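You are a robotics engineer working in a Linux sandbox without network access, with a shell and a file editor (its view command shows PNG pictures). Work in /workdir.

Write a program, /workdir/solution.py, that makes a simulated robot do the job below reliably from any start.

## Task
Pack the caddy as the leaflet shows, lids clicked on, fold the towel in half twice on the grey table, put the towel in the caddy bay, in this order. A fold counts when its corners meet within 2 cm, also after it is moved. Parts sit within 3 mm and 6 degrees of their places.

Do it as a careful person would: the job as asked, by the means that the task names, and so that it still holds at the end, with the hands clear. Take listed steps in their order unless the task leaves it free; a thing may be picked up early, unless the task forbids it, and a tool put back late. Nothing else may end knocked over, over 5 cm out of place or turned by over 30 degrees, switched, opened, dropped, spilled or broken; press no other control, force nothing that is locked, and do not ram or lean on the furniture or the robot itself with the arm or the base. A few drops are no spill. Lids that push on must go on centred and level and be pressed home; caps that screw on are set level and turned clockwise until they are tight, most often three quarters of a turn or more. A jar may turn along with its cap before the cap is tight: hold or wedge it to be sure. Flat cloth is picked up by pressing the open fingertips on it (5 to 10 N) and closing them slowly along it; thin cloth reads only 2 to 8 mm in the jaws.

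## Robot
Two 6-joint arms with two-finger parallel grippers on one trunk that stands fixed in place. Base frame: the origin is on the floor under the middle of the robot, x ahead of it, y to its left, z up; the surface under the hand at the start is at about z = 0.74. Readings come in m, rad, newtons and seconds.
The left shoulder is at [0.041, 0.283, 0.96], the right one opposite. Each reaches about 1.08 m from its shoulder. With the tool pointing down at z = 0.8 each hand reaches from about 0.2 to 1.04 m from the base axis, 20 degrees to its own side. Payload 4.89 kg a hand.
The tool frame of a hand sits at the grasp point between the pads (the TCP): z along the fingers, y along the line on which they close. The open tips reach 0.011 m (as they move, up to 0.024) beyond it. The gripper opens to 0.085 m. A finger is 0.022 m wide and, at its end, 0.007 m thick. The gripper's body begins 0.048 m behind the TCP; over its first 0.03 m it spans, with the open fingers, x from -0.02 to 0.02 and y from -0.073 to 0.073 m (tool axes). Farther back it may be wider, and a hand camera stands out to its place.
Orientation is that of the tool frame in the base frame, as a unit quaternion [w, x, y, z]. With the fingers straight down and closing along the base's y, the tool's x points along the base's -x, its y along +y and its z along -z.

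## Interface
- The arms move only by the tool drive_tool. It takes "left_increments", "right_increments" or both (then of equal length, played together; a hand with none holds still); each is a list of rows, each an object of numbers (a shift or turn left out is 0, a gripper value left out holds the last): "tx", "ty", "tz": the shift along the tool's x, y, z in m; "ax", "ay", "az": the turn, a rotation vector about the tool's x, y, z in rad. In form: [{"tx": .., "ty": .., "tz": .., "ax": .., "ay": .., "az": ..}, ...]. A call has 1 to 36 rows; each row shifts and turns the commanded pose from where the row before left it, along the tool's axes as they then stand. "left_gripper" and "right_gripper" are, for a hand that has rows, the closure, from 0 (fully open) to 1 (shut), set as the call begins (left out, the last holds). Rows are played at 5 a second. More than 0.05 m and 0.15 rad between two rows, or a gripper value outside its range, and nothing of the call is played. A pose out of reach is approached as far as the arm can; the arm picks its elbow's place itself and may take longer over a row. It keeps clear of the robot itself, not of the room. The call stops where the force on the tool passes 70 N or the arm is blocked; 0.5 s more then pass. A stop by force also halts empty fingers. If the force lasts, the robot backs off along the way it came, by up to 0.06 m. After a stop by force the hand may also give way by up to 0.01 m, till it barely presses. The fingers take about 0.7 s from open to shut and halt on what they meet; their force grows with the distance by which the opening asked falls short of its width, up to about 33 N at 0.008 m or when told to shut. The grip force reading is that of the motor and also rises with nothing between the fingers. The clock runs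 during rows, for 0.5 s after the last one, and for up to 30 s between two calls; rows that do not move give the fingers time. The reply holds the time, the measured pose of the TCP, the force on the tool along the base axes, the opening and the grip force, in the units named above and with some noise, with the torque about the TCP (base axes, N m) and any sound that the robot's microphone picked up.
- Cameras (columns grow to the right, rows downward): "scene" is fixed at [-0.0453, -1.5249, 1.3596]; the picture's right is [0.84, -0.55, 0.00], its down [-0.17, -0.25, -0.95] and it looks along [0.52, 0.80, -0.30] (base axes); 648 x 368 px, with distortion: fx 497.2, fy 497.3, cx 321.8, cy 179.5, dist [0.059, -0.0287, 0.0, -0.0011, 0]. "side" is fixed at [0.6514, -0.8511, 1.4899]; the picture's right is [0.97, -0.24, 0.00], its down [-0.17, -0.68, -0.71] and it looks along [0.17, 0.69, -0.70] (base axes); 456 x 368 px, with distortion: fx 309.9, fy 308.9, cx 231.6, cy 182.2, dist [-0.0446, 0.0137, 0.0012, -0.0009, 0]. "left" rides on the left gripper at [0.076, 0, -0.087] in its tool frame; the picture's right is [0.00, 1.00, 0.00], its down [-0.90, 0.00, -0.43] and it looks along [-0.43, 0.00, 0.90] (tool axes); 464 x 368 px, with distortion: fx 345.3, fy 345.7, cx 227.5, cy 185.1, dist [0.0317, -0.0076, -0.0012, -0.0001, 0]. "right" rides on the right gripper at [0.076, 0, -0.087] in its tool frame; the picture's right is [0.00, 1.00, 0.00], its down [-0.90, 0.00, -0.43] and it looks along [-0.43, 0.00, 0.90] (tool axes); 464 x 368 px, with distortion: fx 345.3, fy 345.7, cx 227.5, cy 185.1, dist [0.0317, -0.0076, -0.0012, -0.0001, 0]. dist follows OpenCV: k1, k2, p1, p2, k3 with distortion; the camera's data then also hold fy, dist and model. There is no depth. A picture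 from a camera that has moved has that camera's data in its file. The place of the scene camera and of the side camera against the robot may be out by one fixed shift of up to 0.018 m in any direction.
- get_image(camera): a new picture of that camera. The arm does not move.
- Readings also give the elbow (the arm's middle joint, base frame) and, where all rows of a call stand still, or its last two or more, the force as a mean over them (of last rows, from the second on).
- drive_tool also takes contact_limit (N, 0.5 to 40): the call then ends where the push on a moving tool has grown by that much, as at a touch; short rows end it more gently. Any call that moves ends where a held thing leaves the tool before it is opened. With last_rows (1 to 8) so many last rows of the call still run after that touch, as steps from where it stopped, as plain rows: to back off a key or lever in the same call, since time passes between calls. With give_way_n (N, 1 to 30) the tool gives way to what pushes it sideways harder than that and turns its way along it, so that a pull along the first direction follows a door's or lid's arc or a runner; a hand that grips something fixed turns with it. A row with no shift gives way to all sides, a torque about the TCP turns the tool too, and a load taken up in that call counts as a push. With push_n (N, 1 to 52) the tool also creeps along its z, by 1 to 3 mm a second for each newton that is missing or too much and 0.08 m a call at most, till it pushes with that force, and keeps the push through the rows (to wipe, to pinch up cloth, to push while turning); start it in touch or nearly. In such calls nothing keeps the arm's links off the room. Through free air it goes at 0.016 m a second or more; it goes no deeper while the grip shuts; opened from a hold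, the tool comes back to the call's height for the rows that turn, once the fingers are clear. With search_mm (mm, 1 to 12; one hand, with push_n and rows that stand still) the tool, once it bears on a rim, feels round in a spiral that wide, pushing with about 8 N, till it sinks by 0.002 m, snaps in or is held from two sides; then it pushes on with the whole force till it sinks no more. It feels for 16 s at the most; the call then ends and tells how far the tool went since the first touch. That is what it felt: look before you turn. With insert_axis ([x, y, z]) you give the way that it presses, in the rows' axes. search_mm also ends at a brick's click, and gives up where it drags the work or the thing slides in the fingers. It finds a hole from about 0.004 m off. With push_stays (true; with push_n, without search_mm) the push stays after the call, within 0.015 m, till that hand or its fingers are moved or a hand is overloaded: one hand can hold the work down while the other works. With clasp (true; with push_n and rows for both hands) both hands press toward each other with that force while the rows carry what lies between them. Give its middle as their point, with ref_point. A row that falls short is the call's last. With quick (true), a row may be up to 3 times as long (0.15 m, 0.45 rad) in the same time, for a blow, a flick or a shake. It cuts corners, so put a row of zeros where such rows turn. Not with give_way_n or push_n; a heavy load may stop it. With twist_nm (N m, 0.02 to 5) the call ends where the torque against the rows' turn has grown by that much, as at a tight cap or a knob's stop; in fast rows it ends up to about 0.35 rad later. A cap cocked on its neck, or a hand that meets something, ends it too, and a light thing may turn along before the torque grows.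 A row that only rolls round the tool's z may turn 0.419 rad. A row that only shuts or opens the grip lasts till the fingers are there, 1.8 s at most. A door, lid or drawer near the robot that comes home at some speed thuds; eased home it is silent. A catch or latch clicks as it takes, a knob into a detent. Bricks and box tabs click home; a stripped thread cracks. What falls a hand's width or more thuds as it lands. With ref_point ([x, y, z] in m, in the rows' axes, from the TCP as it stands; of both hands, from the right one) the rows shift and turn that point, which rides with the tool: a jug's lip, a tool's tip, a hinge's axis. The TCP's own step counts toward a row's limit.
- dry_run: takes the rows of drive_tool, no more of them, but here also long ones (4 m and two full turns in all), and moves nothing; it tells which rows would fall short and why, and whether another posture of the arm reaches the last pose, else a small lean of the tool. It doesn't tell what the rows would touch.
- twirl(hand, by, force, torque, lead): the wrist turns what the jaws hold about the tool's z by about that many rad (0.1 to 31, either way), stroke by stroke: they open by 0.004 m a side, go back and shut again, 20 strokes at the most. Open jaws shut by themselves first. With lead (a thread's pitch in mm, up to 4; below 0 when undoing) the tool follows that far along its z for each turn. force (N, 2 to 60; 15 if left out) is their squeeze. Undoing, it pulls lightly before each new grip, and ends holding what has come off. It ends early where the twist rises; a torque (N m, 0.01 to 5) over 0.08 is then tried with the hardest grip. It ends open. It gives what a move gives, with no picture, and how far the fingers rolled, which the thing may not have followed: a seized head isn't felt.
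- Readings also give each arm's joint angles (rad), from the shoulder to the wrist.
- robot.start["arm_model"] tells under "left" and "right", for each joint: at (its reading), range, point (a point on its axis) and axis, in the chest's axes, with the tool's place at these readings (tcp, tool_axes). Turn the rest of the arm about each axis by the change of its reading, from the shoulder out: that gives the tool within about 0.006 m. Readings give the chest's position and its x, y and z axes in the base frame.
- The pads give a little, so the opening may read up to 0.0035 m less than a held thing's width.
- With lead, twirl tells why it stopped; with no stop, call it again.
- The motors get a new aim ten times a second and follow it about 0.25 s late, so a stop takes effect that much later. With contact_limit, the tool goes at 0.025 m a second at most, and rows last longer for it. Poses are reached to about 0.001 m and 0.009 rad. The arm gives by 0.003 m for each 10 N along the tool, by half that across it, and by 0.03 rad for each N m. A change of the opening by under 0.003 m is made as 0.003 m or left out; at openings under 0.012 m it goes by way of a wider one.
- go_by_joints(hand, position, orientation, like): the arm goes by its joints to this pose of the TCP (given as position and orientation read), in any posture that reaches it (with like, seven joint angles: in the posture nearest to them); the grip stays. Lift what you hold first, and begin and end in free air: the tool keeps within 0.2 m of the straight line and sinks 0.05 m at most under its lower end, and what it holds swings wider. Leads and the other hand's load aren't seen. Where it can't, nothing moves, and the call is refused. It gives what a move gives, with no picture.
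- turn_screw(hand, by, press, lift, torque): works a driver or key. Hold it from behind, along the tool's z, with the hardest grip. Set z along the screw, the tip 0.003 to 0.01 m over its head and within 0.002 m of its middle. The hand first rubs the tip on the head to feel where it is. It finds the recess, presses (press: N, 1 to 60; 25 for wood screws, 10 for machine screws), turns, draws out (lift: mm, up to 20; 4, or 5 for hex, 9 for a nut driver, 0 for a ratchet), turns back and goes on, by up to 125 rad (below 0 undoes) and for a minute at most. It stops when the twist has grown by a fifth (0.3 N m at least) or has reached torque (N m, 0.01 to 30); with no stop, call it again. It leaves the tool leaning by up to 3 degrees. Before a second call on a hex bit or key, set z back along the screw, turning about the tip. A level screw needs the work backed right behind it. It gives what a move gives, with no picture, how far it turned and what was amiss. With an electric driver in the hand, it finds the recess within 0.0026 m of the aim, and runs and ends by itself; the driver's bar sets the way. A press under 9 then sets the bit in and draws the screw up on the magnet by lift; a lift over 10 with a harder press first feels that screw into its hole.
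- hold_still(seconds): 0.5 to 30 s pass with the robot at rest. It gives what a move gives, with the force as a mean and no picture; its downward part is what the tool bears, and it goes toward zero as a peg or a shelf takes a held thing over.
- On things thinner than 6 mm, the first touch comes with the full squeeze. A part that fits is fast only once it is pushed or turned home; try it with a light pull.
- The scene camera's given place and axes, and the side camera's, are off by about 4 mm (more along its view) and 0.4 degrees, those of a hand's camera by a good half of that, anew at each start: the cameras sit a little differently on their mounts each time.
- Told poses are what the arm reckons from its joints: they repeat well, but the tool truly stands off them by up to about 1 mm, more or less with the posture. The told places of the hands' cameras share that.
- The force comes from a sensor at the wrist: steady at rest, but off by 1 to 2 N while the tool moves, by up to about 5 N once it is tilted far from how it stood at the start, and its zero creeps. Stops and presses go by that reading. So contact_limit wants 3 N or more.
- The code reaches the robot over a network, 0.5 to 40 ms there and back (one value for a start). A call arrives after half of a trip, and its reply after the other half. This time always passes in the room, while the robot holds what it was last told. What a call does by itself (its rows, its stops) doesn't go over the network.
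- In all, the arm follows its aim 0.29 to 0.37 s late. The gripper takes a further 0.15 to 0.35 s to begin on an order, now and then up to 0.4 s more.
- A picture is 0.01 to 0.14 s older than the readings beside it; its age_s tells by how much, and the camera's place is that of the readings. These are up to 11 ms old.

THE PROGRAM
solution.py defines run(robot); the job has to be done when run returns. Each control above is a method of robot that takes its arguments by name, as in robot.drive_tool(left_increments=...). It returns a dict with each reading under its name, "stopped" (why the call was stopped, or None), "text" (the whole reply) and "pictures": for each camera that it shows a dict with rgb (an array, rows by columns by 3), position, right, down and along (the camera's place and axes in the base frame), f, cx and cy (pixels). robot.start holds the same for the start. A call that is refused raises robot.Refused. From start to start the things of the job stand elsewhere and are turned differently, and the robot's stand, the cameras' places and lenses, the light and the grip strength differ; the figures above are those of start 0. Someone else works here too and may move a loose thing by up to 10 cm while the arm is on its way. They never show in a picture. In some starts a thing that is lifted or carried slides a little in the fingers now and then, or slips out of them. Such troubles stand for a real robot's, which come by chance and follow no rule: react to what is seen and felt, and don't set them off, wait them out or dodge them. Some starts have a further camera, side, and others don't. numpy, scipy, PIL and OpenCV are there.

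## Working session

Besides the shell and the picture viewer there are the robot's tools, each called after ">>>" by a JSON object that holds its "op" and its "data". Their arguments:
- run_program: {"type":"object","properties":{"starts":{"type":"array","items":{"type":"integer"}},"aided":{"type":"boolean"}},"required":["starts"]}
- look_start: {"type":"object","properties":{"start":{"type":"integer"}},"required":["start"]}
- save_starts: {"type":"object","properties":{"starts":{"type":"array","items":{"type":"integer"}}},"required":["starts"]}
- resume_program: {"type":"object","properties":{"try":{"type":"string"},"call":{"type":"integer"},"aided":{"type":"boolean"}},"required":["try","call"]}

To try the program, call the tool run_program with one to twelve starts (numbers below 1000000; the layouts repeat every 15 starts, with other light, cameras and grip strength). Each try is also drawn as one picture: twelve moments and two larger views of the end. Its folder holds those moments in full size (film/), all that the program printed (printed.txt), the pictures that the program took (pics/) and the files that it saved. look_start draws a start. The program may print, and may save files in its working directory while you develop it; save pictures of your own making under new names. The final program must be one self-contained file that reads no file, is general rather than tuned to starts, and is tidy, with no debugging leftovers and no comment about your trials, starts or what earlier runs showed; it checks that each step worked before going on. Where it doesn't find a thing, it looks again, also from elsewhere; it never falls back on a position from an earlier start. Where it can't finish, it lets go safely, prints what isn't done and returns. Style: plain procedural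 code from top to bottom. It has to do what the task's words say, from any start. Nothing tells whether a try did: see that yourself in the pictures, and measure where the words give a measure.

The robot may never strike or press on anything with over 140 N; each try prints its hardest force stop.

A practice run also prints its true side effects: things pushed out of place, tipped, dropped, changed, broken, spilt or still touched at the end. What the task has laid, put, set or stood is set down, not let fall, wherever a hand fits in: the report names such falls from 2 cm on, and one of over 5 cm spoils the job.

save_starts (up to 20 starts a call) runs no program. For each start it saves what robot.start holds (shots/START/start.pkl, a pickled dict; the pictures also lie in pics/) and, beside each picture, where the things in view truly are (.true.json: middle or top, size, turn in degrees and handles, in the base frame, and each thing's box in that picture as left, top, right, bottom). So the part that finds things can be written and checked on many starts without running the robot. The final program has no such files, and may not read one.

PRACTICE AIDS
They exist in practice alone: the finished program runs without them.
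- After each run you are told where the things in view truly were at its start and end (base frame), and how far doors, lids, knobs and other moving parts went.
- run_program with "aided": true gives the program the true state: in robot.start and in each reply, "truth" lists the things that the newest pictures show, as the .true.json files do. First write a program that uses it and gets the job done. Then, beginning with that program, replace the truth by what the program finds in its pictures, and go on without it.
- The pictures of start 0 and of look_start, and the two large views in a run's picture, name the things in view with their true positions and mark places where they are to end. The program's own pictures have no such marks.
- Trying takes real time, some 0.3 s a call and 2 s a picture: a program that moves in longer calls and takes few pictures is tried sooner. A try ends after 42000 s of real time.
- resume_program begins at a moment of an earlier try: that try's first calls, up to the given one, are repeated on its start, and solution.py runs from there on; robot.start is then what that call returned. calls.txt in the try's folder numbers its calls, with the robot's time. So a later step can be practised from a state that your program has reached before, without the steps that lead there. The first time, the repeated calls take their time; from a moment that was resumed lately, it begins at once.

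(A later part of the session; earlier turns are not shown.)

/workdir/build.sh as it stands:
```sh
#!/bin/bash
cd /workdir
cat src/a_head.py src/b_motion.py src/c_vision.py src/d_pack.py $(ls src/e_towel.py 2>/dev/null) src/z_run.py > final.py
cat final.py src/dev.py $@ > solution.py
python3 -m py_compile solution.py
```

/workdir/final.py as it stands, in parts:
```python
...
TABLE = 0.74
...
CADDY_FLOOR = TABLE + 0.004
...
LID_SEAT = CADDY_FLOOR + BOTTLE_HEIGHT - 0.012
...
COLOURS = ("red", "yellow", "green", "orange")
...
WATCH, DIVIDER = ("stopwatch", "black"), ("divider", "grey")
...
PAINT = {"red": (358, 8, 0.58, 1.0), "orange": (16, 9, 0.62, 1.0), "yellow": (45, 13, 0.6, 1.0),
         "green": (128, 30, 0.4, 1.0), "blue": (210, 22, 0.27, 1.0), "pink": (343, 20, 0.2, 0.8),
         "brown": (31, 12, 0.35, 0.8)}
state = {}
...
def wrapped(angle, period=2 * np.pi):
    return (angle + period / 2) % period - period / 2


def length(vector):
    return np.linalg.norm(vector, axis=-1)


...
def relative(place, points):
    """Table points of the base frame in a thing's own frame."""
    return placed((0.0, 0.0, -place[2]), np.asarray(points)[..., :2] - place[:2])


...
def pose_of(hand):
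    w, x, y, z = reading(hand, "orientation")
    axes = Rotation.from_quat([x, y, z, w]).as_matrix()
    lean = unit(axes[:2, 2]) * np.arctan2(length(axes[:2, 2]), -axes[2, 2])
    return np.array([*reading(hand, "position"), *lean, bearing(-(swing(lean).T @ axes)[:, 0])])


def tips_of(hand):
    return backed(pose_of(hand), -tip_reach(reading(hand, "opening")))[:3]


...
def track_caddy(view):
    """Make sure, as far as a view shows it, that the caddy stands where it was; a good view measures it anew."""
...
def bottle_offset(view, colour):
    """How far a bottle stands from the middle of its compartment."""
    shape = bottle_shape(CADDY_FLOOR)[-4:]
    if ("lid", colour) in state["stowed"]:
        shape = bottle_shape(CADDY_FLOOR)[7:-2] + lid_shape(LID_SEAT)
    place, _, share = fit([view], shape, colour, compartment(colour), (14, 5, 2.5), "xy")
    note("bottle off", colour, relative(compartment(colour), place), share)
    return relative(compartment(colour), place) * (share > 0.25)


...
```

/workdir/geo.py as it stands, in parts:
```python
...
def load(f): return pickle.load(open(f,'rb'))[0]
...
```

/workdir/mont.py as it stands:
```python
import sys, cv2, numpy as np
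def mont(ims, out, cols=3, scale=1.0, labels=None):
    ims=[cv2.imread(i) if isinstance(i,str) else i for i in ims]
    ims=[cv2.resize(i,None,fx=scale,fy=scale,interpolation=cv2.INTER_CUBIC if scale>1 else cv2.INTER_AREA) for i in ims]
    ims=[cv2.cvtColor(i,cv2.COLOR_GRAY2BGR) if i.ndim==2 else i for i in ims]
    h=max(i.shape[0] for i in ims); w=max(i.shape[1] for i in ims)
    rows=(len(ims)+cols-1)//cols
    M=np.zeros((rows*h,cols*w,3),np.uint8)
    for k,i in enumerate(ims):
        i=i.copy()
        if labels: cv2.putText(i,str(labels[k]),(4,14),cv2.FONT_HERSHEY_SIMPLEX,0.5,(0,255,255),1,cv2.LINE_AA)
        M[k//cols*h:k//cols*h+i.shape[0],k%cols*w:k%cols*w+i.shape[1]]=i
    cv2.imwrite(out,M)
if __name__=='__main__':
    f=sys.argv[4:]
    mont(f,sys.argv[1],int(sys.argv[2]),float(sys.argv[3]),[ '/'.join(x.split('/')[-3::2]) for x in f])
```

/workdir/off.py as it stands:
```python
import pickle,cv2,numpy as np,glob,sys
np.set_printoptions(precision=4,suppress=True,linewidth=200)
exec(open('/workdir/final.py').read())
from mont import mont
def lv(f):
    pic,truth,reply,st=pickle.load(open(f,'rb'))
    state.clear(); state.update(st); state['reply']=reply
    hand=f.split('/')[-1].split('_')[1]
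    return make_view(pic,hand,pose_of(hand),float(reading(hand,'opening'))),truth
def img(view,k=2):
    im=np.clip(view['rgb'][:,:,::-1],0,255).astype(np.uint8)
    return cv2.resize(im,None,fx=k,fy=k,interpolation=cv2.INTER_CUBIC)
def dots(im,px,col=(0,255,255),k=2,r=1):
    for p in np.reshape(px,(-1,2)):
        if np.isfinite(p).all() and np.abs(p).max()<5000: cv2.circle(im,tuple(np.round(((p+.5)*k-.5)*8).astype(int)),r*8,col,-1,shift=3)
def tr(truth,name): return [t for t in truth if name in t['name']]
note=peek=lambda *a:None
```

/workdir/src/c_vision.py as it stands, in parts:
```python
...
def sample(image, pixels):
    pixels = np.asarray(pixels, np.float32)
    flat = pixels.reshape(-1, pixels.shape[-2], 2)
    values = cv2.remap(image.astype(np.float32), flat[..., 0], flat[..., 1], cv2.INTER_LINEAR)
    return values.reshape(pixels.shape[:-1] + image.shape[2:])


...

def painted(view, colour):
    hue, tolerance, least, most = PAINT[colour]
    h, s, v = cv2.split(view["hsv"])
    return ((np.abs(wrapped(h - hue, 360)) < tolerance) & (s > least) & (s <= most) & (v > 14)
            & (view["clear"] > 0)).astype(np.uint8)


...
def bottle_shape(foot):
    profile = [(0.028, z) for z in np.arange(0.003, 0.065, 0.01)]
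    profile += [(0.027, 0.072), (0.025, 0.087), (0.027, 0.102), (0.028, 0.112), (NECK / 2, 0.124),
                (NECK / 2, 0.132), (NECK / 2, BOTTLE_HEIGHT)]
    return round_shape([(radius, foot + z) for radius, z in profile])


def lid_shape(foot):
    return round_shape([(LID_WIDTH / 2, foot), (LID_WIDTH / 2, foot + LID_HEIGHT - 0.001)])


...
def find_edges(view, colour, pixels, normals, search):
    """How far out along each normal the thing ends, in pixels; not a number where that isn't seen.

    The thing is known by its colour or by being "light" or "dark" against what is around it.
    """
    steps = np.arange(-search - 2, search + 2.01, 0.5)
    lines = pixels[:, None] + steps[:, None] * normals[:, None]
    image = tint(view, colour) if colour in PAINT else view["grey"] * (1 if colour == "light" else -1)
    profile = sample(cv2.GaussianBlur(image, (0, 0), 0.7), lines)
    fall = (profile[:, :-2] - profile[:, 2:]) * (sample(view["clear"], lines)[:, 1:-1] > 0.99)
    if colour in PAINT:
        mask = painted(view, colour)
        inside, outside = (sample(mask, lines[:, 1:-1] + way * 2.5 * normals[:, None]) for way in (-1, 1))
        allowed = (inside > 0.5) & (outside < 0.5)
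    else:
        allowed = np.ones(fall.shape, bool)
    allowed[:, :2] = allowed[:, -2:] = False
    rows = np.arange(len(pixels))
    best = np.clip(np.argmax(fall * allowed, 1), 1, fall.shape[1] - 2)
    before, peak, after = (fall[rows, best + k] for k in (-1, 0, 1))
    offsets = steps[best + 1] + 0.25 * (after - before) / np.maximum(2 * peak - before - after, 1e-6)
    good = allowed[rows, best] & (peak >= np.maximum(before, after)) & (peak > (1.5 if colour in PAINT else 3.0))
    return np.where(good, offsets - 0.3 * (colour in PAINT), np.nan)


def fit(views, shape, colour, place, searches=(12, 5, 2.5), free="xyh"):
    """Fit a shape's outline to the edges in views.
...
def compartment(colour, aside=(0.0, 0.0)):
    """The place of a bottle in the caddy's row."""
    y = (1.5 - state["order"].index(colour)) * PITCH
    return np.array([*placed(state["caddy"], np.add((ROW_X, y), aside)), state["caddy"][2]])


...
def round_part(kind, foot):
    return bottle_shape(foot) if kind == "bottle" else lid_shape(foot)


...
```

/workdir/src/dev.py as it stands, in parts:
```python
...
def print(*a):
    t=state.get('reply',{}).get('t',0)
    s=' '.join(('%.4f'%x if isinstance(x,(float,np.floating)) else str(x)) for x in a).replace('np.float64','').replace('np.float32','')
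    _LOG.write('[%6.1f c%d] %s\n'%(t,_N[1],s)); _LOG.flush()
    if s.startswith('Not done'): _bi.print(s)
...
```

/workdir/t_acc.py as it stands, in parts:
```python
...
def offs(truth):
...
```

```bash
cd /workdir && python3 - <<'E'
s=open('src/c_vision.py').read()
s=s.replace('''def painted(view, colour):
    hue, tolerance, least, most = PAINT[colour]
    h, s, v = cv2.split(view["hsv"])
    return ((np.abs(wrapped(h - hue, 360)) < tolerance) & (s > least) & (s <= most) & (v > 14)
            & (view["clear"] > 0)).astype(np.uint8)
''','''def painted(view, colour, faint=False):
    """The mask of a colour; a faint one also counts where a sheen washes it out."""
    hue, tolerance, least, most = PAINT[colour]
    h, s, v = cv2.split(view["hsv"])
    return ((np.abs(wrapped(h - hue, 360)) < tolerance + 4 * faint) & (s > least * (1 - 0.4 * faint)) & (s <= most)
            & (v > 14) & (view["clear"] > 0)).astype(np.uint8)
''')
s=s.replace('''        mask = painted(view, colour)
        inside, outside = (sample(mask, lines[:, 1:-1] + way * 2.5 * normals[:, None]) for way in (-1, 1))
''','''        inside, outside = (sample(painted(view, colour, way < 0 and colour in COLOURS),
                                  lines[:, 1:-1] + way * 2.5 * normals[:, None]) for way in (-1, 1))
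''')
open('src/c_vision.py','w').write(s)
E
./build.sh; cat > t_c.py <<'E'
from off import *
_p=painted
def strict(v,c,f=False): return _p(v,c)
res={}
for f in sorted(glob.glob('runs/01[56]_start*/*_pick.pkl')):
    v,t=lv(f); h=v['hand']; tip=tips_of(h)
    th=min(state['loose'],key=lambda k:length(state['loose'][k][:2]-tip[:2])+(0.2 if (k[0]=='bottle')!=(tip[2]>.85) else 0))
    if th==WATCH: continue
    T=np.array([x['centre'][:2] for x in tr(t,'sports bottle' if th[0]=='bottle' else 'bottle lid')]); p0=state['loose'][th]
    if not len(T) or length(T-p0[:2]).min()>.025: continue
    T=T[np.argmin(length(T-p0[:2]))]; y=pose_of(h)[5]
    for name,painted in (('strict',strict),('new',_p)):
        r=fit([v],round_part(th[0],TABLE),th[1],p0,(24,10,4,2.5),'xy' if h=='right' else 'xyz'); res.setdefault((h,th[0],name),[]).append([*(relative((*T,y),r[0])*1000),r[2]])
for f in sorted(glob.glob('runs/016_start*/*_centre_bottles.pkl'))+sorted(glob.glob('runs/016_start*/*_stow_bottle.pkl')):
    v,t=lv(f); T=np.array([x['centre'][:2] for x in tr(t,'sports bottle')]); tag=f.split('_')[-2]
    if state['held']: continue
    for c in COLOURS:
        if ('bottle',c) not in state['stowed'] or tag=='stow' and length(compartment(c)[:2]-tips_of('right')[:2])>.045: continue
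        sh=bottle_shape(CADDY_FLOOR)[7:-2] + lid_shape(LID_SEAT) if tag=='centre' else bottle_shape(CADDY_FLOOR)[-4:]
        for name,painted in (('strict',strict),('new',_p)):
            r=fit([v],sh,c,compartment(c),(14,5,2.5),'xy'); e=r[0][:2]-T[np.argmin(length(T-r[0][:2]))]
            res.setdefault((tag,c,name),[]).append([*(e*1000),r[2]])
for k,a in sorted(res.items()): a=np.array(a); print(k,len(a),'mean',a.mean(0).round(2),'std',a.std(0).round(2),'max',np.abs(a[:,:2]).max(0).round(1),'minshare',a[:,2].min().round(2))
E
python3 t_c.py
```

```text
('centre', 'green', 'new') 34 mean [-0.85  0.81  0.6 ] std [0.91 0.75 0.05] max [2.1 1.9] minshare 0.5
('centre', 'green', 'strict') 34 mean [-0.85  0.81  0.6 ] std [0.91 0.75 0.05] max [2.1 1.9] minshare 0.5
('centre', 'orange', 'new') 34 mean [-0.61  0.67  0.8 ] std [1.12 0.63 0.02] max [2.3 1.8] minshare 0.75
('centre', 'orange', 'strict') 34 mean [-0.61  0.67  0.8 ] std [1.12 0.63 0.02] max [2.3 1.8] minshare 0.75
('centre', 'red', 'new') 32 mean [-0.44  0.5   0.53] std [0.83 0.79 0.04] max [2.2 1.6] minshare 0.44
('centre', 'red', 'strict') 32 mean [-0.44  0.5   0.53] std [0.83 0.79 0.04] max [2.2 1.6] minshare 0.44
('centre', 'yellow', 'new') 34 mean [-0.76  0.63  0.55] std [0.7  0.58 0.07] max [1.8 1.8] minshare 0.45
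('centre', 'yellow', 'strict') 34 mean [-0.76  0.63  0.55] std [0.7  0.58 0.07] max [1.8 1.8] minshare 0.45
('left', 'bottle', 'new') 14 mean [-0.3   0.36  0.71] std [1.11 1.18 0.04] max [2.2 2.8] minshare 0.64
('left', 'bottle', 'strict') 14 mean [-0.3   0.36  0.71] std [1.11 1.18 0.04] max [2.2 2.8] minshare 0.64
('left', 'lid', 'new') 11 mean [0.45 0.05 0.92] std [1.24 1.62 0.06] max [3.  3.3] minshare 0.85
('left', 'lid', 'strict') 11 mean [0.45 0.05 0.92] std [1.24 1.62 0.06] max [3.  3.3] minshare 0.85
('right', 'bottle', 'new') 101 mean [0.07 0.22 0.72] std [0.72 0.63 0.06] max [2.1 1.8] minshare 0.55
('right', 'bottle', 'strict') 101 mean [0.07 0.22 0.72] std [0.72 0.63 0.06] max [2.1 1.8] minshare 0.55
('right', 'lid', 'new') 109 mean [0.2  0.4  0.85] std [0.86 0.68 0.08] max [3.2 2.2] minshare 0.55
('right', 'lid', 'strict') 109 mean [0.2  0.4  0.85] std [0.86 0.68 0.08] max [3.2 2.2] minshare 0.55
('stow', 'green', 'new') 13 mean [-0.48  0.58  0.46] std [0.39 0.82 0.07] max [1.  2.2] minshare 0.38
('stow', 'green', 'strict') 13 mean [-0.48  0.58  0.46] std [0.39 0.82 0.07] max [1.  2.2] minshare 0.38
('stow', 'orange', 'new') 14 mean [-0.68  0.24  0.53] std [0.82 0.77 0.04] max [1.9 1.4] minshare 0.46
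('stow', 'orange', 'strict') 14 mean [-0.68  0.24  0.53] std [0.82 0.77 0.04] max [1.9 1.4] minshare 0.46
('stow', 'red', 'new') 12 mean [-0.7   0.46  0.51] std [0.65 0.85 0.09] max [1.6 1.6] minshare 0.38
('stow', 'red', 'strict') 12 mean [-0.7   0.46  0.51] std [0.65 0.85 0.09] max [1.6 1.6] minshare 0.38
('stow', 'yellow', 'new') 13 mean [-0.41  0.61  0.48] std [0.63 0.78 0.03] max [1.6 1.6] minshare 0.45
('stow', 'yellow', 'strict') 13 mean [-0.41  0.61  0.48] std [0.63 0.78 0.03] max [1.6 1.6] minshare 0.45
```

```bash
cd /workdir && cat t_acc.py; python3 t_acc.py 016
```

```text
import pickle,glob,sys,numpy as np,re
np.set_printoptions(precision=1,suppress=True,linewidth=200)
def offs(truth):
    g=lambda n:[t for t in truth if t['name']==n]
    div=g('caddy divider'); bay=g('caddy bay'); cad=g('training caddy')
    if len(div)<3 or not cad: return None
    D=np.array([d['centre'][:2] for d in div]); D=D[np.argsort(-D[:,1])]
    if np.abs(np.linalg.norm(np.diff(D,axis=0),axis=1)-0.068).max()>0.004: return None
    a=np.radians(cad[0]['yaw']+90); ex=np.array([np.cos(a),np.sin(a)]); ey=np.array([-ex[1],ex[0]])
    c=np.array(cad[0]['centre'][:2])+0.0948*ex+0.0275*ey
    out=np.full((4,2),np.nan)
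    for b in g('sports bottle'):
        p=np.array(b['centre'][:2])-(D.mean(0)+c)/2; q=np.array([p@ex,p@ey]); k=int(round(1.5-q[1]/0.068))
        if 0<=k<4 and abs(q[0])<0.01: out[k]=(q-[0,(1.5-k)*0.068])*1000
    return out,(D.mean(0)-c)@np.c_[ex,ey]*1000
A=[];B=[];M=[];C=[]
for run in sys.argv[1].split(','):
  for d in sorted(glob.glob(f'runs/{run}_start*')):
    fs=sorted(glob.glob(d+'/*.pkl')); lid=[i for i,f in enumerate(fs) if 'click_lid' in f]; w=[f for f in fs if 'stow_watch' in f]
    if not lid or not w: continue
    pre=None
    for f in fs[lid[0]::-1][:4]:
        r=offs(pickle.load(open(f,'rb'))[1] or [])
        if r and np.isfinite(r[0]).all(): pre=r[0]; break
    _,t,_,st=pickle.load(open(w[-1],'rb')); r=offs(t or [])
    if pre is None or r is None: continue
    m=np.array([st['mouth'].get(c,[np.nan]*2) for c in st['order']])*1000
    print(d[5:],'pre',pre.ravel(),'end',r[0].ravel(),'|end|',np.linalg.norm(r[0],axis=1),'err',(m-pre).ravel())
    A.append(pre);B.append(r[0]);M.append(m);C.append(r[1])
A,B,M=map(np.array,(A,B,M))
print('div-c',np.mean(C,0),np.std(C,0))
for n,X in (('pre',A),('end',B),('end-pre',B-A),('meas-pre',M-A)): print(n,np.nanmean(X,0).ravel(),np.nanstd(X,0).ravel())
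print('over 3:',(np.linalg.norm(B,axis=2)>3).mean(),(np.linalg.norm(A,axis=2)>3).mean())
016_start48 pre [ 0.2 -0.4  0.7  0.5  0.1 -0.6 -0.5 -0.7] end [ 0.  -0.6  0.5  0.3 -0.2 -1.8  0.3 -0.9] |end| [0.6 0.6 1.8 0.9] err [-0.5  0.2 -0.1  0.6 -0.5  1.3 -0.1  0.4]
016_start49 pre [-1.4 -0.6  0.6  0.4  0.6  1.4  0.6  0.4] end [-1.4 -0.6 -0.4  1.4 -0.4 -1.6 -0.4  0.4] |end| [1.5 1.5 1.6 0.6] err [ 0.4  0.9 -0.4  0.6 -0.1  0.3 -0.4  0.1]
016_start50 pre [-1.7 -0.7 -1.7  0.3  0.3 -0.7  3.3 -0.7] end [ 0.3  0.3  0.3 -1.8  0.3 -0.7 -0.7  0.3] |end| [0.4 1.8 0.8 0.8] err [ 0.1 -0.1  0.7  1.3 -0.3  0.3 -1.6  0. ]
016_start52 pre [-0.6  2.2 -0.6  1.2  0.4  0.2 -0.6  1.2] end [-2.6  0.4 -0.6  1.4 -1.6  0.4 -0.6 -3.6] |end| [2.6 1.5 1.6 3.6] err [ 0.6 -0.2  0.8  0.2 -0.6  0.3  0.6  0.1]
016_start53 pre [-0.8 -0.9 -0.1 -0.   2.6  0.   0.3  0.7] end [-0.3 -0.9  0.3  1.  -0.9 -0.2 -0.  -1.3] |end| [0.9 1.1 0.9 1.3] err [ 1.2 -0.7  0.2  0.1 -0.7 -0.4 -0.7  0.1]
016_start55 pre [ 2.1  0.6 -1.7 -0.4 -1.5  0.5 -1.3 -0.5] end [ 1.1 -0.4 -0.7 -0.4 -0.5  0.6 -1.3 -0.5] |end| [1.2 0.8 0.8 1.4] err [-1.   0.6  1.   0.3  0.3 -0.5  0.7  0.3]
016_start56 pre [-0.3  0.2 -0.7 -0.9 -2.1  0.2 -1.4  0.1] end [ 0.7  0.1  0.3 -0.9  0.9  0.1 -1.4  0.1] |end| [0.7 0.9 0.9 1.5] err [ 0.7 -0.9  1.3  0.4  0.8 -0.5  0.8 -0.5]
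016_start57 pre [-1.3  0.4 -0.4  0.9  1.5  0.4  0.2 -0.9] end [-1.3  0.4  0.4 -1.2  0.4 -0.5  1.2 -1. ] |end| [1.4 1.2 0.6 1.6] err [ 0.4  0.5  0.8  0.4  1.1 -0.5 -0.2  0.5]
016_start58 pre [-0.2  1.9  0.6  0.9 -0.5  1.9  0.2 -0.1] end [0.6 1.1 0.5 1.1 1.3 1.1 0.1 0.1] |end| [1.3 1.2 1.7 0.1] err [-0.4 -0.3  0.  -0.5 -0.2 -1.1 -0.2 -1.5]
016_start59 pre [ 1.6 -0.9  0.3  0.1 -0.1  0.1  0.6  1. ] end [-0.  -0.7  0.6  0.3  0.2 -0.8 -0.1  0.2] |end| [0.7 0.7 0.8 0.2] err [ 0.1 -0.2 -0.3  1.  -0.2  0.1 -1.  -0.1]
div-c [-0.3  0.1] [0.3 0.4]
pre [-0.2  0.2 -0.3  0.3  0.1  0.3  0.1  0.1] [1.2 1.1 0.9 0.6 1.3 0.8 1.3 0.7]
end [-0.3 -0.1  0.1  0.1 -0.  -0.3 -0.3 -0.6] [1.1 0.6 0.5 1.1 0.8 0.9 0.7 1.1]
end-pre [-0.1 -0.3  0.4 -0.2 -0.2 -0.7 -0.4 -0.7] [1.2 0.7 0.8 1.  1.8 0.9 1.3 1.6]
meas-pre [ 0.2 -0.   0.4  0.5 -0.1 -0.1 -0.2 -0.1] [0.6 0.5 0.6 0.5 0.6 0.6 0.7 0.5]
over 3: 0.025 0.025
```

```bash
cd /workdir && for s in 52 48 50; do echo == $s; grep -v "stops so far" runs/016_start$s/log.txt | sed '/PACKED/q' | grep -E "bottle off|Trying" | tail -18 | cut -c1-120 | paste - - - - | sed 's/bottle off//g; s/\[ *[0-9.]* c/c/g' | cut -c1-220; done; cat > t_c.py <<'E'
import pickle,glob,numpy as np
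exec(open('t_acc.py').read().split('A=[]')[0])
for s in (52,48,50,49):
  for f in sorted(glob.glob(f'runs/016_start{s}/*.pkl')):
    if any(k in f for k in('centre','stow_watch','towel_on','stow_towel')):
        r=offs(pickle.load(open(f,'rb'))[1] or [])
        if r: print(f[5:],r[0].ravel())
E
python3 t_c.py
```

```text
== 52
c137]  yellow [0.0003 0.0015] 0.4660	c156]  orange [0.     0.0014] 0.5046	c268]  red [-0.0004  0.003 ] 0.4955	c268]  yellow [0.0001 0.0014] 0.5354
c268]  green [0.0009 0.0013] 0.5403	c268]  orange [0.0004 0.0016] 0.7874	c290]  red [-0.0011  0.0005] 0.4821	c290]  yellow [0.0002 0.0014] 0.5197
c290]  green [0.0013 0.0014] 0.5410	c290]  orange [ 0.0003 -0.0038] 0.7939	c313]  red [-0.0014  0.0003] 0.4636	c313]  yellow [0.     0.0012] 0.5323
c313]  green [-0.0009  0.0005] 0.6048	c313]  orange [ 0.0014 -0.0037] 0.7886	c327]  red [-0.0011  0.0006] 0.4737	c327]  yellow [0.0002 0.0013] 0.4922
c327]  green [-0.0008  0.0005] 0.5203	c327]  orange [-0.0005 -0.0036] 0.7795		
== 48
c88]  red [-0.0003 -0.0003] 0.4804	c107]  orange [-0.0006 -0.0002] 0.4951	c126]  green [-0.0005  0.0007] 0.3853	c156]  yellow [0.0006 0.0011] 0.4466
c259]  red [0.0003 0.0005] 0.4727	c259]  yellow [0.0002 0.0025] 0.4553	c259]  green [0.0005 0.0018] 0.5333	c259]  orange [0.     0.0007] 0.7222
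c286]  red [-0.0005  0.    ] 0.4495	c286]  yellow [-0.0003  0.0011] 0.5082	c286]  green [0.0024 0.0007] 0.5806	c286]  orange [-0.0001  0.0008] 0.7600
c299]  red [-0.0002  0.0001] 0.5047	c299]  yellow [-0.0001  0.0012] 0.5041	c299]  green [-0.0008 -0.001 ] 0.4918	c299]  orange [0.0003 0.0004] 0.7339
== 50
c104]  green [-0.     -0.0005] 0.5294	c123]  orange [-0.0015 -0.0019] 0.5657	c135]  orange [ 0.0017 -0.0007] 0.5392	c151]  red [-0.0016 -0.0008] 0.6053
c170]  yellow [0.0023 0.    ] 0.5182	c184]  yellow [-0.001   0.0015] 0.4907	c287]  red [-0.0031 -0.0007] 0.4423	c287]  yellow [-0.0011  0.0012] 0.6935
c287]  green [ 0.0001 -0.0002] 0.6721	c287]  orange [ 0.0026 -0.002 ] 0.7674	c328]  red [-0.0003  0.    ] 0.4423	c328]  yellow [-0.0007 -0.0014] 0.7016
c328]  green [-0.0008 -0.0005] 0.6341	c328]  orange [-0.0015  0.0005] 0.7244		
016_start52/268_right_centre_bottles.pkl [-1.6  3.2 -0.6  1.2  0.4  1.2  0.4  2.2]
016_start52/290_right_centre_bottles.pkl [-2.6  0.2 -0.6  1.2  0.4  1.2  0.4 -3.8]
016_start52/313_right_centre_bottles.pkl [-2.6  0.2 -0.6  1.2 -0.6  0.2  1.4 -3.8]
016_start52/327_right_centre_bottles.pkl [-2.6  0.2 -0.6  1.2 -0.6  0.2 -0.6 -3.8]
016_start52/351_right_stow_watch.pkl [-2.6  0.2 -0.6  1.2 -0.6  0.2 -0.6 -3.8]
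016_start52/363_right_stow_watch.pkl [-2.6  0.4 -0.6  1.4 -1.6  0.4 -0.6 -3.6]
016_start52/365_right_stow_watch.pkl [-2.6  0.4 -0.6  1.4 -1.6  0.4 -0.6 -3.6]
016_start52/367_right_towel_on_table.pkl [-2.6  0.4 -0.6  1.4 -1.6  0.4 -0.6 -3.6]
016_start52/368_left_towel_on_table.pkl [-2.6  0.4 -0.6  1.4 -1.6  0.4 -0.6 -3.6]
016_start52/499_right_stow_towel.pkl [-2.6  0.4 -0.6  1.4 -1.6  0.4 -0.6 -3.6]
016_start48/259_right_centre_bottles.pkl [ 0.  -0.4  0.6  1.5  1.   0.4  0.3 -0.7]
016_start48/286_right_centre_bottles.pkl [ 0.  -0.4  0.5  0.5  2.9 -0.7  0.3 -0.7]
016_start48/299_right_centre_bottles.pkl [ 0.  -0.4  0.5  0.5 -0.1 -1.6  0.3 -0.7]
016_start48/332_right_stow_watch.pkl [ 0.  -0.4  0.5  0.5 -0.1 -1.6  0.3 -0.7]
016_start48/345_right_stow_watch.pkl [ 0.  -0.6  0.5  0.3 -0.2 -1.8  0.3 -0.9]
016_start48/347_right_stow_watch.pkl [ 0.  -0.6  0.5  0.3 -0.2 -1.8  0.3 -0.9]
016_start48/349_right_towel_on_table.pkl [ 0.  -0.6  0.5  0.3 -0.2 -1.8  0.3 -0.9]
016_start48/350_left_towel_on_table.pkl [ 0.  -0.6  0.5  0.3 -0.2 -1.8  0.3 -0.9]
016_start48/480_right_stow_towel.pkl [ 0.  -0.6  0.5  0.3 -0.2 -1.8  0.3 -0.9]
016_start50/287_right_centre_bottles.pkl [-3.7 -0.7 -0.7  1.3  0.3 -0.7  3.3 -2.7]
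016_start50/328_right_centre_bottles.pkl [ 0.3  0.3  0.3 -1.8  0.3 -0.7 -0.7  0.3]
016_start50/342_right_stow_watch.pkl [ 0.3  0.3  0.3 -1.8  0.3 -0.7 -0.7  0.3]
016_start50/358_right_stow_watch.pkl [ 0.3  0.3  0.3 -1.8  0.3 -0.7 -0.7  0.3]
016_start50/360_right_stow_watch.pkl [ 0.3  0.3  0.3 -1.8  0.3 -0.7 -0.7  0.3]
016_start50/362_right_towel_on_table.pkl [ 0.3  0.3  0.3 -1.8  0.3 -0.7 -0.7  0.3]
016_start50/363_left_towel_on_table.pkl [ 0.3  0.3  0.3 -1.8  0.3 -0.7 -0.7  0.3]
016_start50/465_right_towel_on_table.pkl [ 0.3  0.3  0.3 -1.8  0.3 -0.7 -0.7  0.3]
016_start50/466_left_towel_on_table.pkl [ 0.3  0.3  0.3 -1.8  0.3 -0.7 -0.7  0.3]
016_start50/483_right_towel_on_table.pkl [ 0.3  0.3  0.3 -1.8  0.3 -0.7 -0.7  0.3]
016_start50/484_left_towel_on_table.pkl [ 0.3  0.3  0.3 -1.8  0.3 -0.7 -0.7  0.3]
016_start50/596_right_towel_on_table.pkl [ 0.3  0.3  0.3 -1.8  0.3 -0.7 -0.7  0.3]
016_start50/597_left_towel_on_table.pkl [ 0.3  0.3  0.3 -1.8  0.3 -0.7 -0.7  0.3]
016_start50/708_right_towel_on_table.pkl [ 0.3  0.3  0.3 -1.8  0.3 -0.7 -0.7  0.3]
016_start50/709_left_towel_on_table.pkl [ 0.3  0.3  0.3 -1.8  0.3 -0.7 -0.7  0.3]
016_start50/797_right_towel_on_table.pkl [ 0.3  0.3  0.3 -1.8  0.3 -0.7 -0.7  0.3]
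016_start50/798_left_towel_on_table.pkl [ 0.3  0.3  0.3 -1.8  0.3 -0.7 -0.7  0.3]
016_start49/241_right_centre_bottles.pkl [-1.4 -0.6 -0.4  1.4  0.6  1.4 -0.4  0.4]
016_start49/257_right_centre_bottles.pkl [-1.4 -0.6 -0.4  1.4 -0.4 -1.6 -0.4  0.4]
016_start49/269_right_stow_watch.pkl [-1.4 -0.6 -0.4  1.4 -0.4 -1.6 -0.4  0.4]
016_start49/275_right_stow_watch.pkl [-1.4 -0.6 -0.4  1.4 -0.4 -1.6 -0.4  0.4]
016_start49/277_right_stow_watch.pkl [-1.4 -0.6 -0.4  1.4 -0.4 -1.6 -0.4  0.4]
016_start49/279_right_towel_on_table.pkl [-1.4 -0.6 -0.4  1.4 -0.4 -1.6 -0.4  0.4]
016_start49/280_left_towel_on_table.pkl [-1.4 -0.6 -0.4  1.4 -0.4 -1.6 -0.4  0.4]
016_start49/410_right_stow_towel.pkl [-1.4 -0.6 -0.4  1.4 -0.4 -1.6 -0.4  0.4]
```

```bash
cd /workdir && cat > t_c.py <<'E'
from off import *
exec(open('t_acc.py').read().split('A=[]')[0])
R={}
for f in sorted(glob.glob('runs/016_start*/*_centre_bottles.pkl'))+sorted(glob.glob('runs/01[456]_start*/*_stow_watch.pkl')):
    v,t=lv(f); r=offs(t)
    if r is None or pose_of('right')[2]<1.05 or len([k for k in state['stowed'] if k[0]=='lid'])<4: continue
    track_caddy(v)
    R.setdefault(f[5:17],[]).append(np.array([bottle_offset(v,c) for c in COLOURS])*1000-r[0])
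M=np.array([np.mean(a,0) for a in R.values()]); print(len(M)); print(np.nanmean(M,0).round(2).ravel(),np.nanstd(M,0).round(2).ravel()); print(np.nanmean(M,1).round(1).T)
E
python3 t_c.py
```

```text
30
[ 0.2  0.2 -0.1  0.1 -0.1  0.4  0.1  0.2] [0.7 0.5 0.5 0.5 0.4 0.4 0.6 0.4]
[[-0.3  0.1 -0.2  0.6  0.3 -0.4  0.4 -0.2 -0.1 -0.   0.4  0.5 -0.5 -0.4 -0.2  0.4 -0.9 -0.1 -0.1 -0.   0.6  0.6  0.8 -0.4 -0.1 -0.3 -0.2 -0.3 -0.2  0.7]
 [ 0.9  0.5  0.3 -0.  -0.1  0.2  0.1  0.2 -0.3  0.5  0.3  0.5  0.7  0.3  0.3  0.9  0.5 -0.4  0.  -0.3  0.2  0.3  0.  -0.2  0.3 -0.5  0.2  0.5  0.7  0.1]]
```

```bash
cd /workdir && for s in 48 49 52 55 57 58 59; do echo "== $s"; grep -E "PEEK (hem|back|hang2|draped|clasped|survey)" runs/016_start$s/log.txt | tail -9 | cut -c15-135; done; grep -n -i "pat\b\|pat(" v/e_towel_015.py | head; grep -h -E "PEEK (end|patted|pat|stowed)" runs/015_start*/log.txt | cut -c1-140 | head -40
```

```text
== 48
PEEK hang2 [[538, 138, -103], [505, -126, -95], [514, -87, 287], [513, 126, 287]] d [266, 451, 391, 384, 458, 213] open 0
PEEK draped [[575, 156, -13], [572, -120, -4], [959, -90, 12], [945, 125, 12]] d [276, 457, 372, 388, 447, 215] open 0.94
PEEK hem [[574, 156, -13], [573, -120, -5], [981, -111, 14], [977, 147, 14]] d [276, 488, 404, 409, 485, 258] open 0.9700
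PEEK clasped [[573, 150, 26], [577, -115, 32], [981, -111, 14], [977, 147, 14]] d [265, 484, 404, 404, 479, 258] open 0.9
PEEK hang2 [[514, 153, 301], [516, -111, 303], [505, -118, -110], [522, 150, -113]] d [264, 492, 414, 413, 491, 269] open
PEEK draped [[961, 154, 53], [960, -111, 56], [584, -116, -7], [585, 155, -6]] d [265, 468, 381, 381, 464, 271] open 0.93
PEEK back [[591, 150, 66], [596, -108, 73], [584, -116, -7], [585, 155, -7]] d [258, 276, 73, 81, 275, 271] open 0.5100 t
PEEK clasped [[584, 154, 34], [575, -112, 10], [585, -114, -8], [591, 153, 28]] d [267, 271, 9, 21, 266, 269] open 0.5000
PEEK clasped [[587, -129, 35], [582, -110, 31], [592, -111, 26], [589, -122, 39]] d [20, 21, 8, 11, 16, 17] open 0.2700 t
== 49
PEEK hang2 [[515, 148, -102], [546, -123, -90], [517, -88, 289], [516, 127, 288]] d [273, 457, 391, 382, 454, 215] open 0
PEEK draped [[577, 161, -10], [572, -113, 3], [961, -89, 13], [948, 128, 13]] d [274, 459, 373, 390, 447, 217] open 0.940
PEEK hem [[575, 161, -8], [572, -113, 1], [980, -109, 16], [979, 149, 16]] d [274, 487, 405, 408, 484, 258] open 0.9700 t
PEEK clasped [[576, 155, 25], [579, -109, 31], [980, -109, 16], [979, 149, 16]] d [264, 483, 403, 401, 476, 258] open 0.9
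PEEK hang2 [[513, 153, 302], [518, -109, 301], [501, -113, -111], [518, 153, -107]] d [262, 491, 409, 412, 485, 267] open
PEEK draped [[960, 154, 51], [961, -112, 53], [584, -118, -6], [586, 154, -8]] d [266, 468, 379, 382, 464, 272] open 0.93
PEEK back [[595, 153, 68], [598, -109, 69], [584, -118, -6], [586, 153, -9]] d [262, 281, 78, 77, 274, 271] open 0.5000 t
PEEK clasped [[591, 152, 32], [577, -112, 11], [585, -117, -8], [592, 148, 30]] d [265, 272, 5, 21, 261, 268] open 0.5000
PEEK clasped [[598, -131, 40], [591, -117, 27], [591, -117, 17], [594, -122, 46]] d [20, 28, 12, 10, 20, 30] open 0.2600 
== 52
PEEK hang2 [[516, 176, -101], [524, -95, -106], [518, -87, 287], [518, 131, 289]] d [271, 469, 393, 393, 455, 218] open 0
PEEK draped [[574, 169, -5], [585, -106, -18], [962, -87, 11], [949, 129, 12]] d [276, 465, 378, 379, 434, 216] open 0.93
PEEK hem [[575, 169, -7], [587, -106, -19], [977, -105, 15], [979, 151, 17]] d [276, 487, 405, 391, 470, 256] open 0.9700
PEEK clasped [[578, 163, 28], [574, -101, 31], [977, -105, 15], [979, 151, 17]] d [264, 481, 401, 403, 477, 256] open 0.9
PEEK hang2 [[518, 154, 301], [517, -109, 307], [510, -123, -103], [530, 144, -111]] d [263, 490, 412, 410, 489, 268] open
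PEEK draped [[963, 155, 53], [958, -112, 56], [585, -118, -5], [585, 155, -6]] d [267, 470, 383, 378, 463, 273] open 0.93
PEEK back [[594, 151, 67], [595, -111, 72], [585, -118, -6], [586, 154, -6]] d [262, 279, 73, 79, 276, 272] open 0.5000 t
PEEK clasped [[590, 151, 32], [579, -109, -5], [586, -115, -9], [592, 150, 29]] d [263, 269, 4, 10, 262, 268] open 0.5000
PEEK clasped [[591, -127, 37], [581, -111, 30], [591, -115, 25], [590, -120, 45]] d [20, 17, 11, 12, 20, 21] open 0.2600 
== 55
PEEK hang2 [[527, 171, -104], [524, -99, -102], [514, -69, 286], [513, 144, 286]] d [270, 458, 391, 389, 458, 213] open 0
PEEK draped [[571, 167, -4], [581, -110, -8], [958, -70, 11], [945, 144, 12]] d [277, 454, 375, 380, 444, 214] open 0.910
PEEK hem [[572, 167, -7], [581, -110, -8], [985, -96, 11], [980, 160, 15]] d [277, 490, 409, 405, 482, 256] open 0.9800 t
PEEK clasped [[575, 161, 27], [584, -104, 29], [985, -96, 11], [980, 160, 15]] d [265, 484, 405, 401, 476, 256] open 0.97
PEEK hang2 [[512, 170, 303], [516, -92, 300], [496, -93, -114], [502, 172, -111]] d [262, 493, 414, 414, 489, 265] open 0
PEEK draped [[960, 170, 54], [957, -95, 51], [584, -99, -9], [584, 170, -8]] d [265, 467, 381, 378, 461, 269] open 0.9500
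PEEK back [[592, 170, 69], [595, -90, 68], [584, -99, -9], [584, 170, -8]] d [260, 280, 77, 78, 271, 269] open 0.5200 top
PEEK clasped [[588, 168, 32], [577, -97, 2], [582, -97, -9], [589, 168, 29]] d [267, 268, 3, 12, 267, 268] open 0.5100 to
PEEK clasped [[584, -111, 32], [584, -95, 29], [585, -96, 27], [586, -110, 35]] d [16, 16, 4, 2, 16, 16] open 0.2600 top 
== 57
PEEK hang2 [[541, 160, -96], [514, -109, -99], [515, -84, 288], [514, 133, 287]] d [270, 456, 385, 388, 456, 217] open 0.
PEEK draped [[573, 167, -6], [572, -109, -7], [960, -85, 12], [947, 134, 12]] d [276, 462, 376, 389, 447, 219] open 0.910
PEEK hem [[573, 167, -7], [573, -109, -8], [980, -106, 12], [981, 151, 18]] d [276, 490, 409, 408, 484, 257] open 0.9700 
PEEK clasped [[576, 161, 28], [576, -102, 32], [980, -106, 12], [981, 151, 18]] d [263, 485, 405, 405, 478, 257] open 0.9
PEEK hang2 [[513, 155, 300], [515, -106, 303], [518, -112, -110], [520, 149, -115]] d [261, 489, 415, 413, 490, 261] open
PEEK draped [[959, 155, 51], [958, -109, 54], [585, -116, -9], [581, 154, -6]] d [264, 466, 382, 378, 464, 270] open 0.93
PEEK back [[594, 153, 69], [594, -104, 72], [585, -116, -9], [581, 154, -7]] d [257, 280, 77, 82, 270, 270] open 0.5100 t
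PEEK clasped [[588, 156, 31], [574, -108, 8], [583, -113, -9], [588, 152, 29]] d [265, 272, 4, 20, 261, 268] open 0.5100 
PEEK clasped [[590, -131, 32], [583, -108, 30], [593, -111, 25], [590, -115, 45]] d [24, 21, 21, 12, 18, 21] open 0.2600 
== 58
PEEK hang2 [[520, 176, -104], [523, -98, -118], [513, -89, 286], [513, 129, 286]] d [274, 472, 393, 404, 464, 218] open 0
PEEK draped [[574, 172, -12], [578, -102, -23], [960, -89, 13], [945, 129, 12]] d [274, 467, 374, 384, 435, 219] open 0.9
PEEK hem [[574, 172, -11], [576, -102, -22], [973, -109, 8], [975, 150, 17]] d [274, 488, 403, 398, 474, 259] open 0.9500
PEEK clasped [[575, 166, 30], [571, -97, 34], [973, -109, 8], [975, 150, 17]] d [263, 484, 401, 403, 474, 259] open 0.970
PEEK hang2 [[515, 151, 301], [514, -107, 307], [524, -123, -107], [533, 142, -111]] d [258, 492, 412, 414, 487, 265] open
PEEK draped [[959, 151, 52], [958, -111, 60], [584, -121, -6], [586, 150, -10]] d [262, 467, 378, 380, 460, 271] open 0.9
PEEK back [[595, 150, 71], [591, -107, 76], [584, -121, -6], [586, 150, -10]] d [257, 282, 81, 83, 271, 271] open 0.5000 
PEEK clasped [[588, 149, 32], [572, -113, 4], [584, -120, -7], [589, 143, 29]] d [264, 272, 7, 18, 258, 265] open 0.5000 
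PEEK clasped [[576, -123, 37], [581, -109, 29], [594, -116, 24], [580, -120, 40]] d [17, 23, 6, 16, 16, 22] open 0.2600 t
== 59
PEEK hang2 [[514, -33, 287], [514, 178, 300], [485, 158, -89], [491, -95, -95]] d [211, 423, 388, 391, 481, 253] open 0.1
PEEK draped [[961, -34, 13], [947, 179, 28], [572, 193, -4], [572, -83, 2]] d [214, 451, 392, 377, 458, 276] open 0.8600 
PEEK hem [[985, -51, 7], [959, 184, 8], [572, 193, -3], [572, -82, 1]] d [236, 480, 414, 387, 470, 275] open 0.9000 top 3
PEEK clasped [[985, -51, 7], [959, 184, 8], [581, 187, 37], [581, -78, 37]] d [236, 470, 406, 379, 461, 265] open 0.9000 
PEEK hang2 [[496, -58, -114], [491, 211, -116], [522, 206, 301], [523, -57, 301]] d [269, 493, 416, 418, 497, 263] open 0
PEEK draped [[583, -60, -6], [579, 212, 8], [969, 205, 54], [965, -58, 53]] d [272, 472, 387, 393, 473, 263] open 0.9300 
PEEK back [[583, -60, -6], [579, 212, 8], [601, 207, 75], [602, -56, 77]] d [272, 280, 85, 71, 278, 263] open 0.5200 top 
PEEK clasped [[582, -60, -5], [588, 207, 31], [609, 198, 25], [574, -58, 15]] d [269, 261, 22, 24, 266, 259] open 0.5000 
PEEK clasped [[588, -54, 27], [587, -72, 36], [584, -71, 28], [581, -54, 31]] d [20, 17, 8, 9, 20, 18] open 0.2600 top 40
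371:    note("pat", tips_of("right")[2] - TABLE)
[ 825.5 c499] PEEK end [[775, -490, 31], [769, -499, 8], [771, -491, 13], [777, -491, 23]] d [25, 18, 8, 10, 19, 12] open 0.2600 top 40 tips
[ 835.9 c505] PEEK patted [[775, -492, 30], [769, -499, 8], [770, -491, 13], [777, -491, 23]] d [24, 18, 7, 9, 19, 12] open 0.2600 top 40 ti
[ 832.2 c489] PEEK end [[789, -447, 18], [784, -446, 12], [785, -450, 7], [782, -452, 31]] d [8, 12, 16, 6, 20, 24] open 0.2600 top 43 tips 
[ 842.3 c495] PEEK patted [[789, -447, 18], [784, -446, 12], [785, -450, 7], [782, -453, 30]] d [8, 12, 15, 6, 19, 23] open 0.2600 top 43 ti
[ 762.6 c455] PEEK end [[801, -416, 16], [795, -411, 12], [799, -415, 7], [799, -420, 32]] d [9, 9, 17, 8, 22, 25] open 0.2500 top 53 tips [
[ 772.6 c461] PEEK patted [[804, -416, 17], [796, -410, 12], [800, -415, 7], [801, -421, 31]] d [11, 11, 15, 8, 23, 25] open 0.2500 top 48 t
[ 688.8 c413] PEEK end [[795, -469, 20], [788, -466, 14], [788, -469, 7], [783, -475, 32]] d [10, 15, 18, 8, 21, 26] open 0.2700 top 44 tips
[ 699.0 c419] PEEK patted [[795, -469, 20], [787, -466, 14], [788, -469, 7], [784, -477, 31]] d [10, 15, 17, 8, 20, 26] open 0.2700 top 43 t
[ 892.6 c532] PEEK end [[791, -549, 15], [776, -516, 18], [782, -525, 33], [791, -550, 10]] d [36, 31, 5, 18, 38, 35] open 0.2700 top 48 tip
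[ 902.5 c538] PEEK patted [[790, -549, 15], [775, -515, 17], [784, -528, 29], [792, -550, 10]] d [37, 26, 5, 20, 40, 30] open 0.2700 top 44 
[ 728.9 c442] PEEK end [[782, -409, 16], [786, -408, 20], [785, -404, 30], [781, -417, 13]] d [6, 15, 9, 11, 12, 22] open 0.2700 top 57 tips
[ 739.2 c448] PEEK patted [[782, -410, 13], [803, -405, 9], [791, -407, 22], [783, -418, 8]] d [22, 13, 9, 18, 24, 20] open 0.2800 top 55 ti
[ 836.5 c501] PEEK end [[792, -476, 16], [781, -479, 12], [782, -485, 7], [772, -485, 26]] d [12, 16, 24, 8, 18, 21] open 0.2000 top 83 tips
[ 847.1 c507] PEEK patted [[792, -476, 18], [781, -478, 12], [782, -485, 7], [768, -483, 16]] d [13, 17, 25, 9, 14, 17] open 0.2000 top 83 t
[ 740.6 c435] PEEK end [[792, -518, 19], [773, -523, 10], [778, -518, 7], [778, -520, 32]] d [22, 18, 19, 8, 23, 25] open 0.2700 top 38 tips
[ 750.6 c441] PEEK patted [[791, -518, 20], [773, -523, 9], [778, -518, 7], [779, -521, 30]] d [22, 18, 16, 7, 22, 23] open 0.2700 top 37 ti
[ 790.0 c473] PEEK end [[789, -503, 19], [778, -515, 16], [785, -508, 7], [779, -502, 30]] d [17, 14, 15, 13, 19, 25] open 0.2600 top 48 tip
[ 800.5 c479] PEEK patted [[790, -503, 19], [778, -515, 16], [785, -508, 7], [779, -503, 28]] d [17, 14, 14, 13, 17, 22] open 0.2600 top 46 
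```

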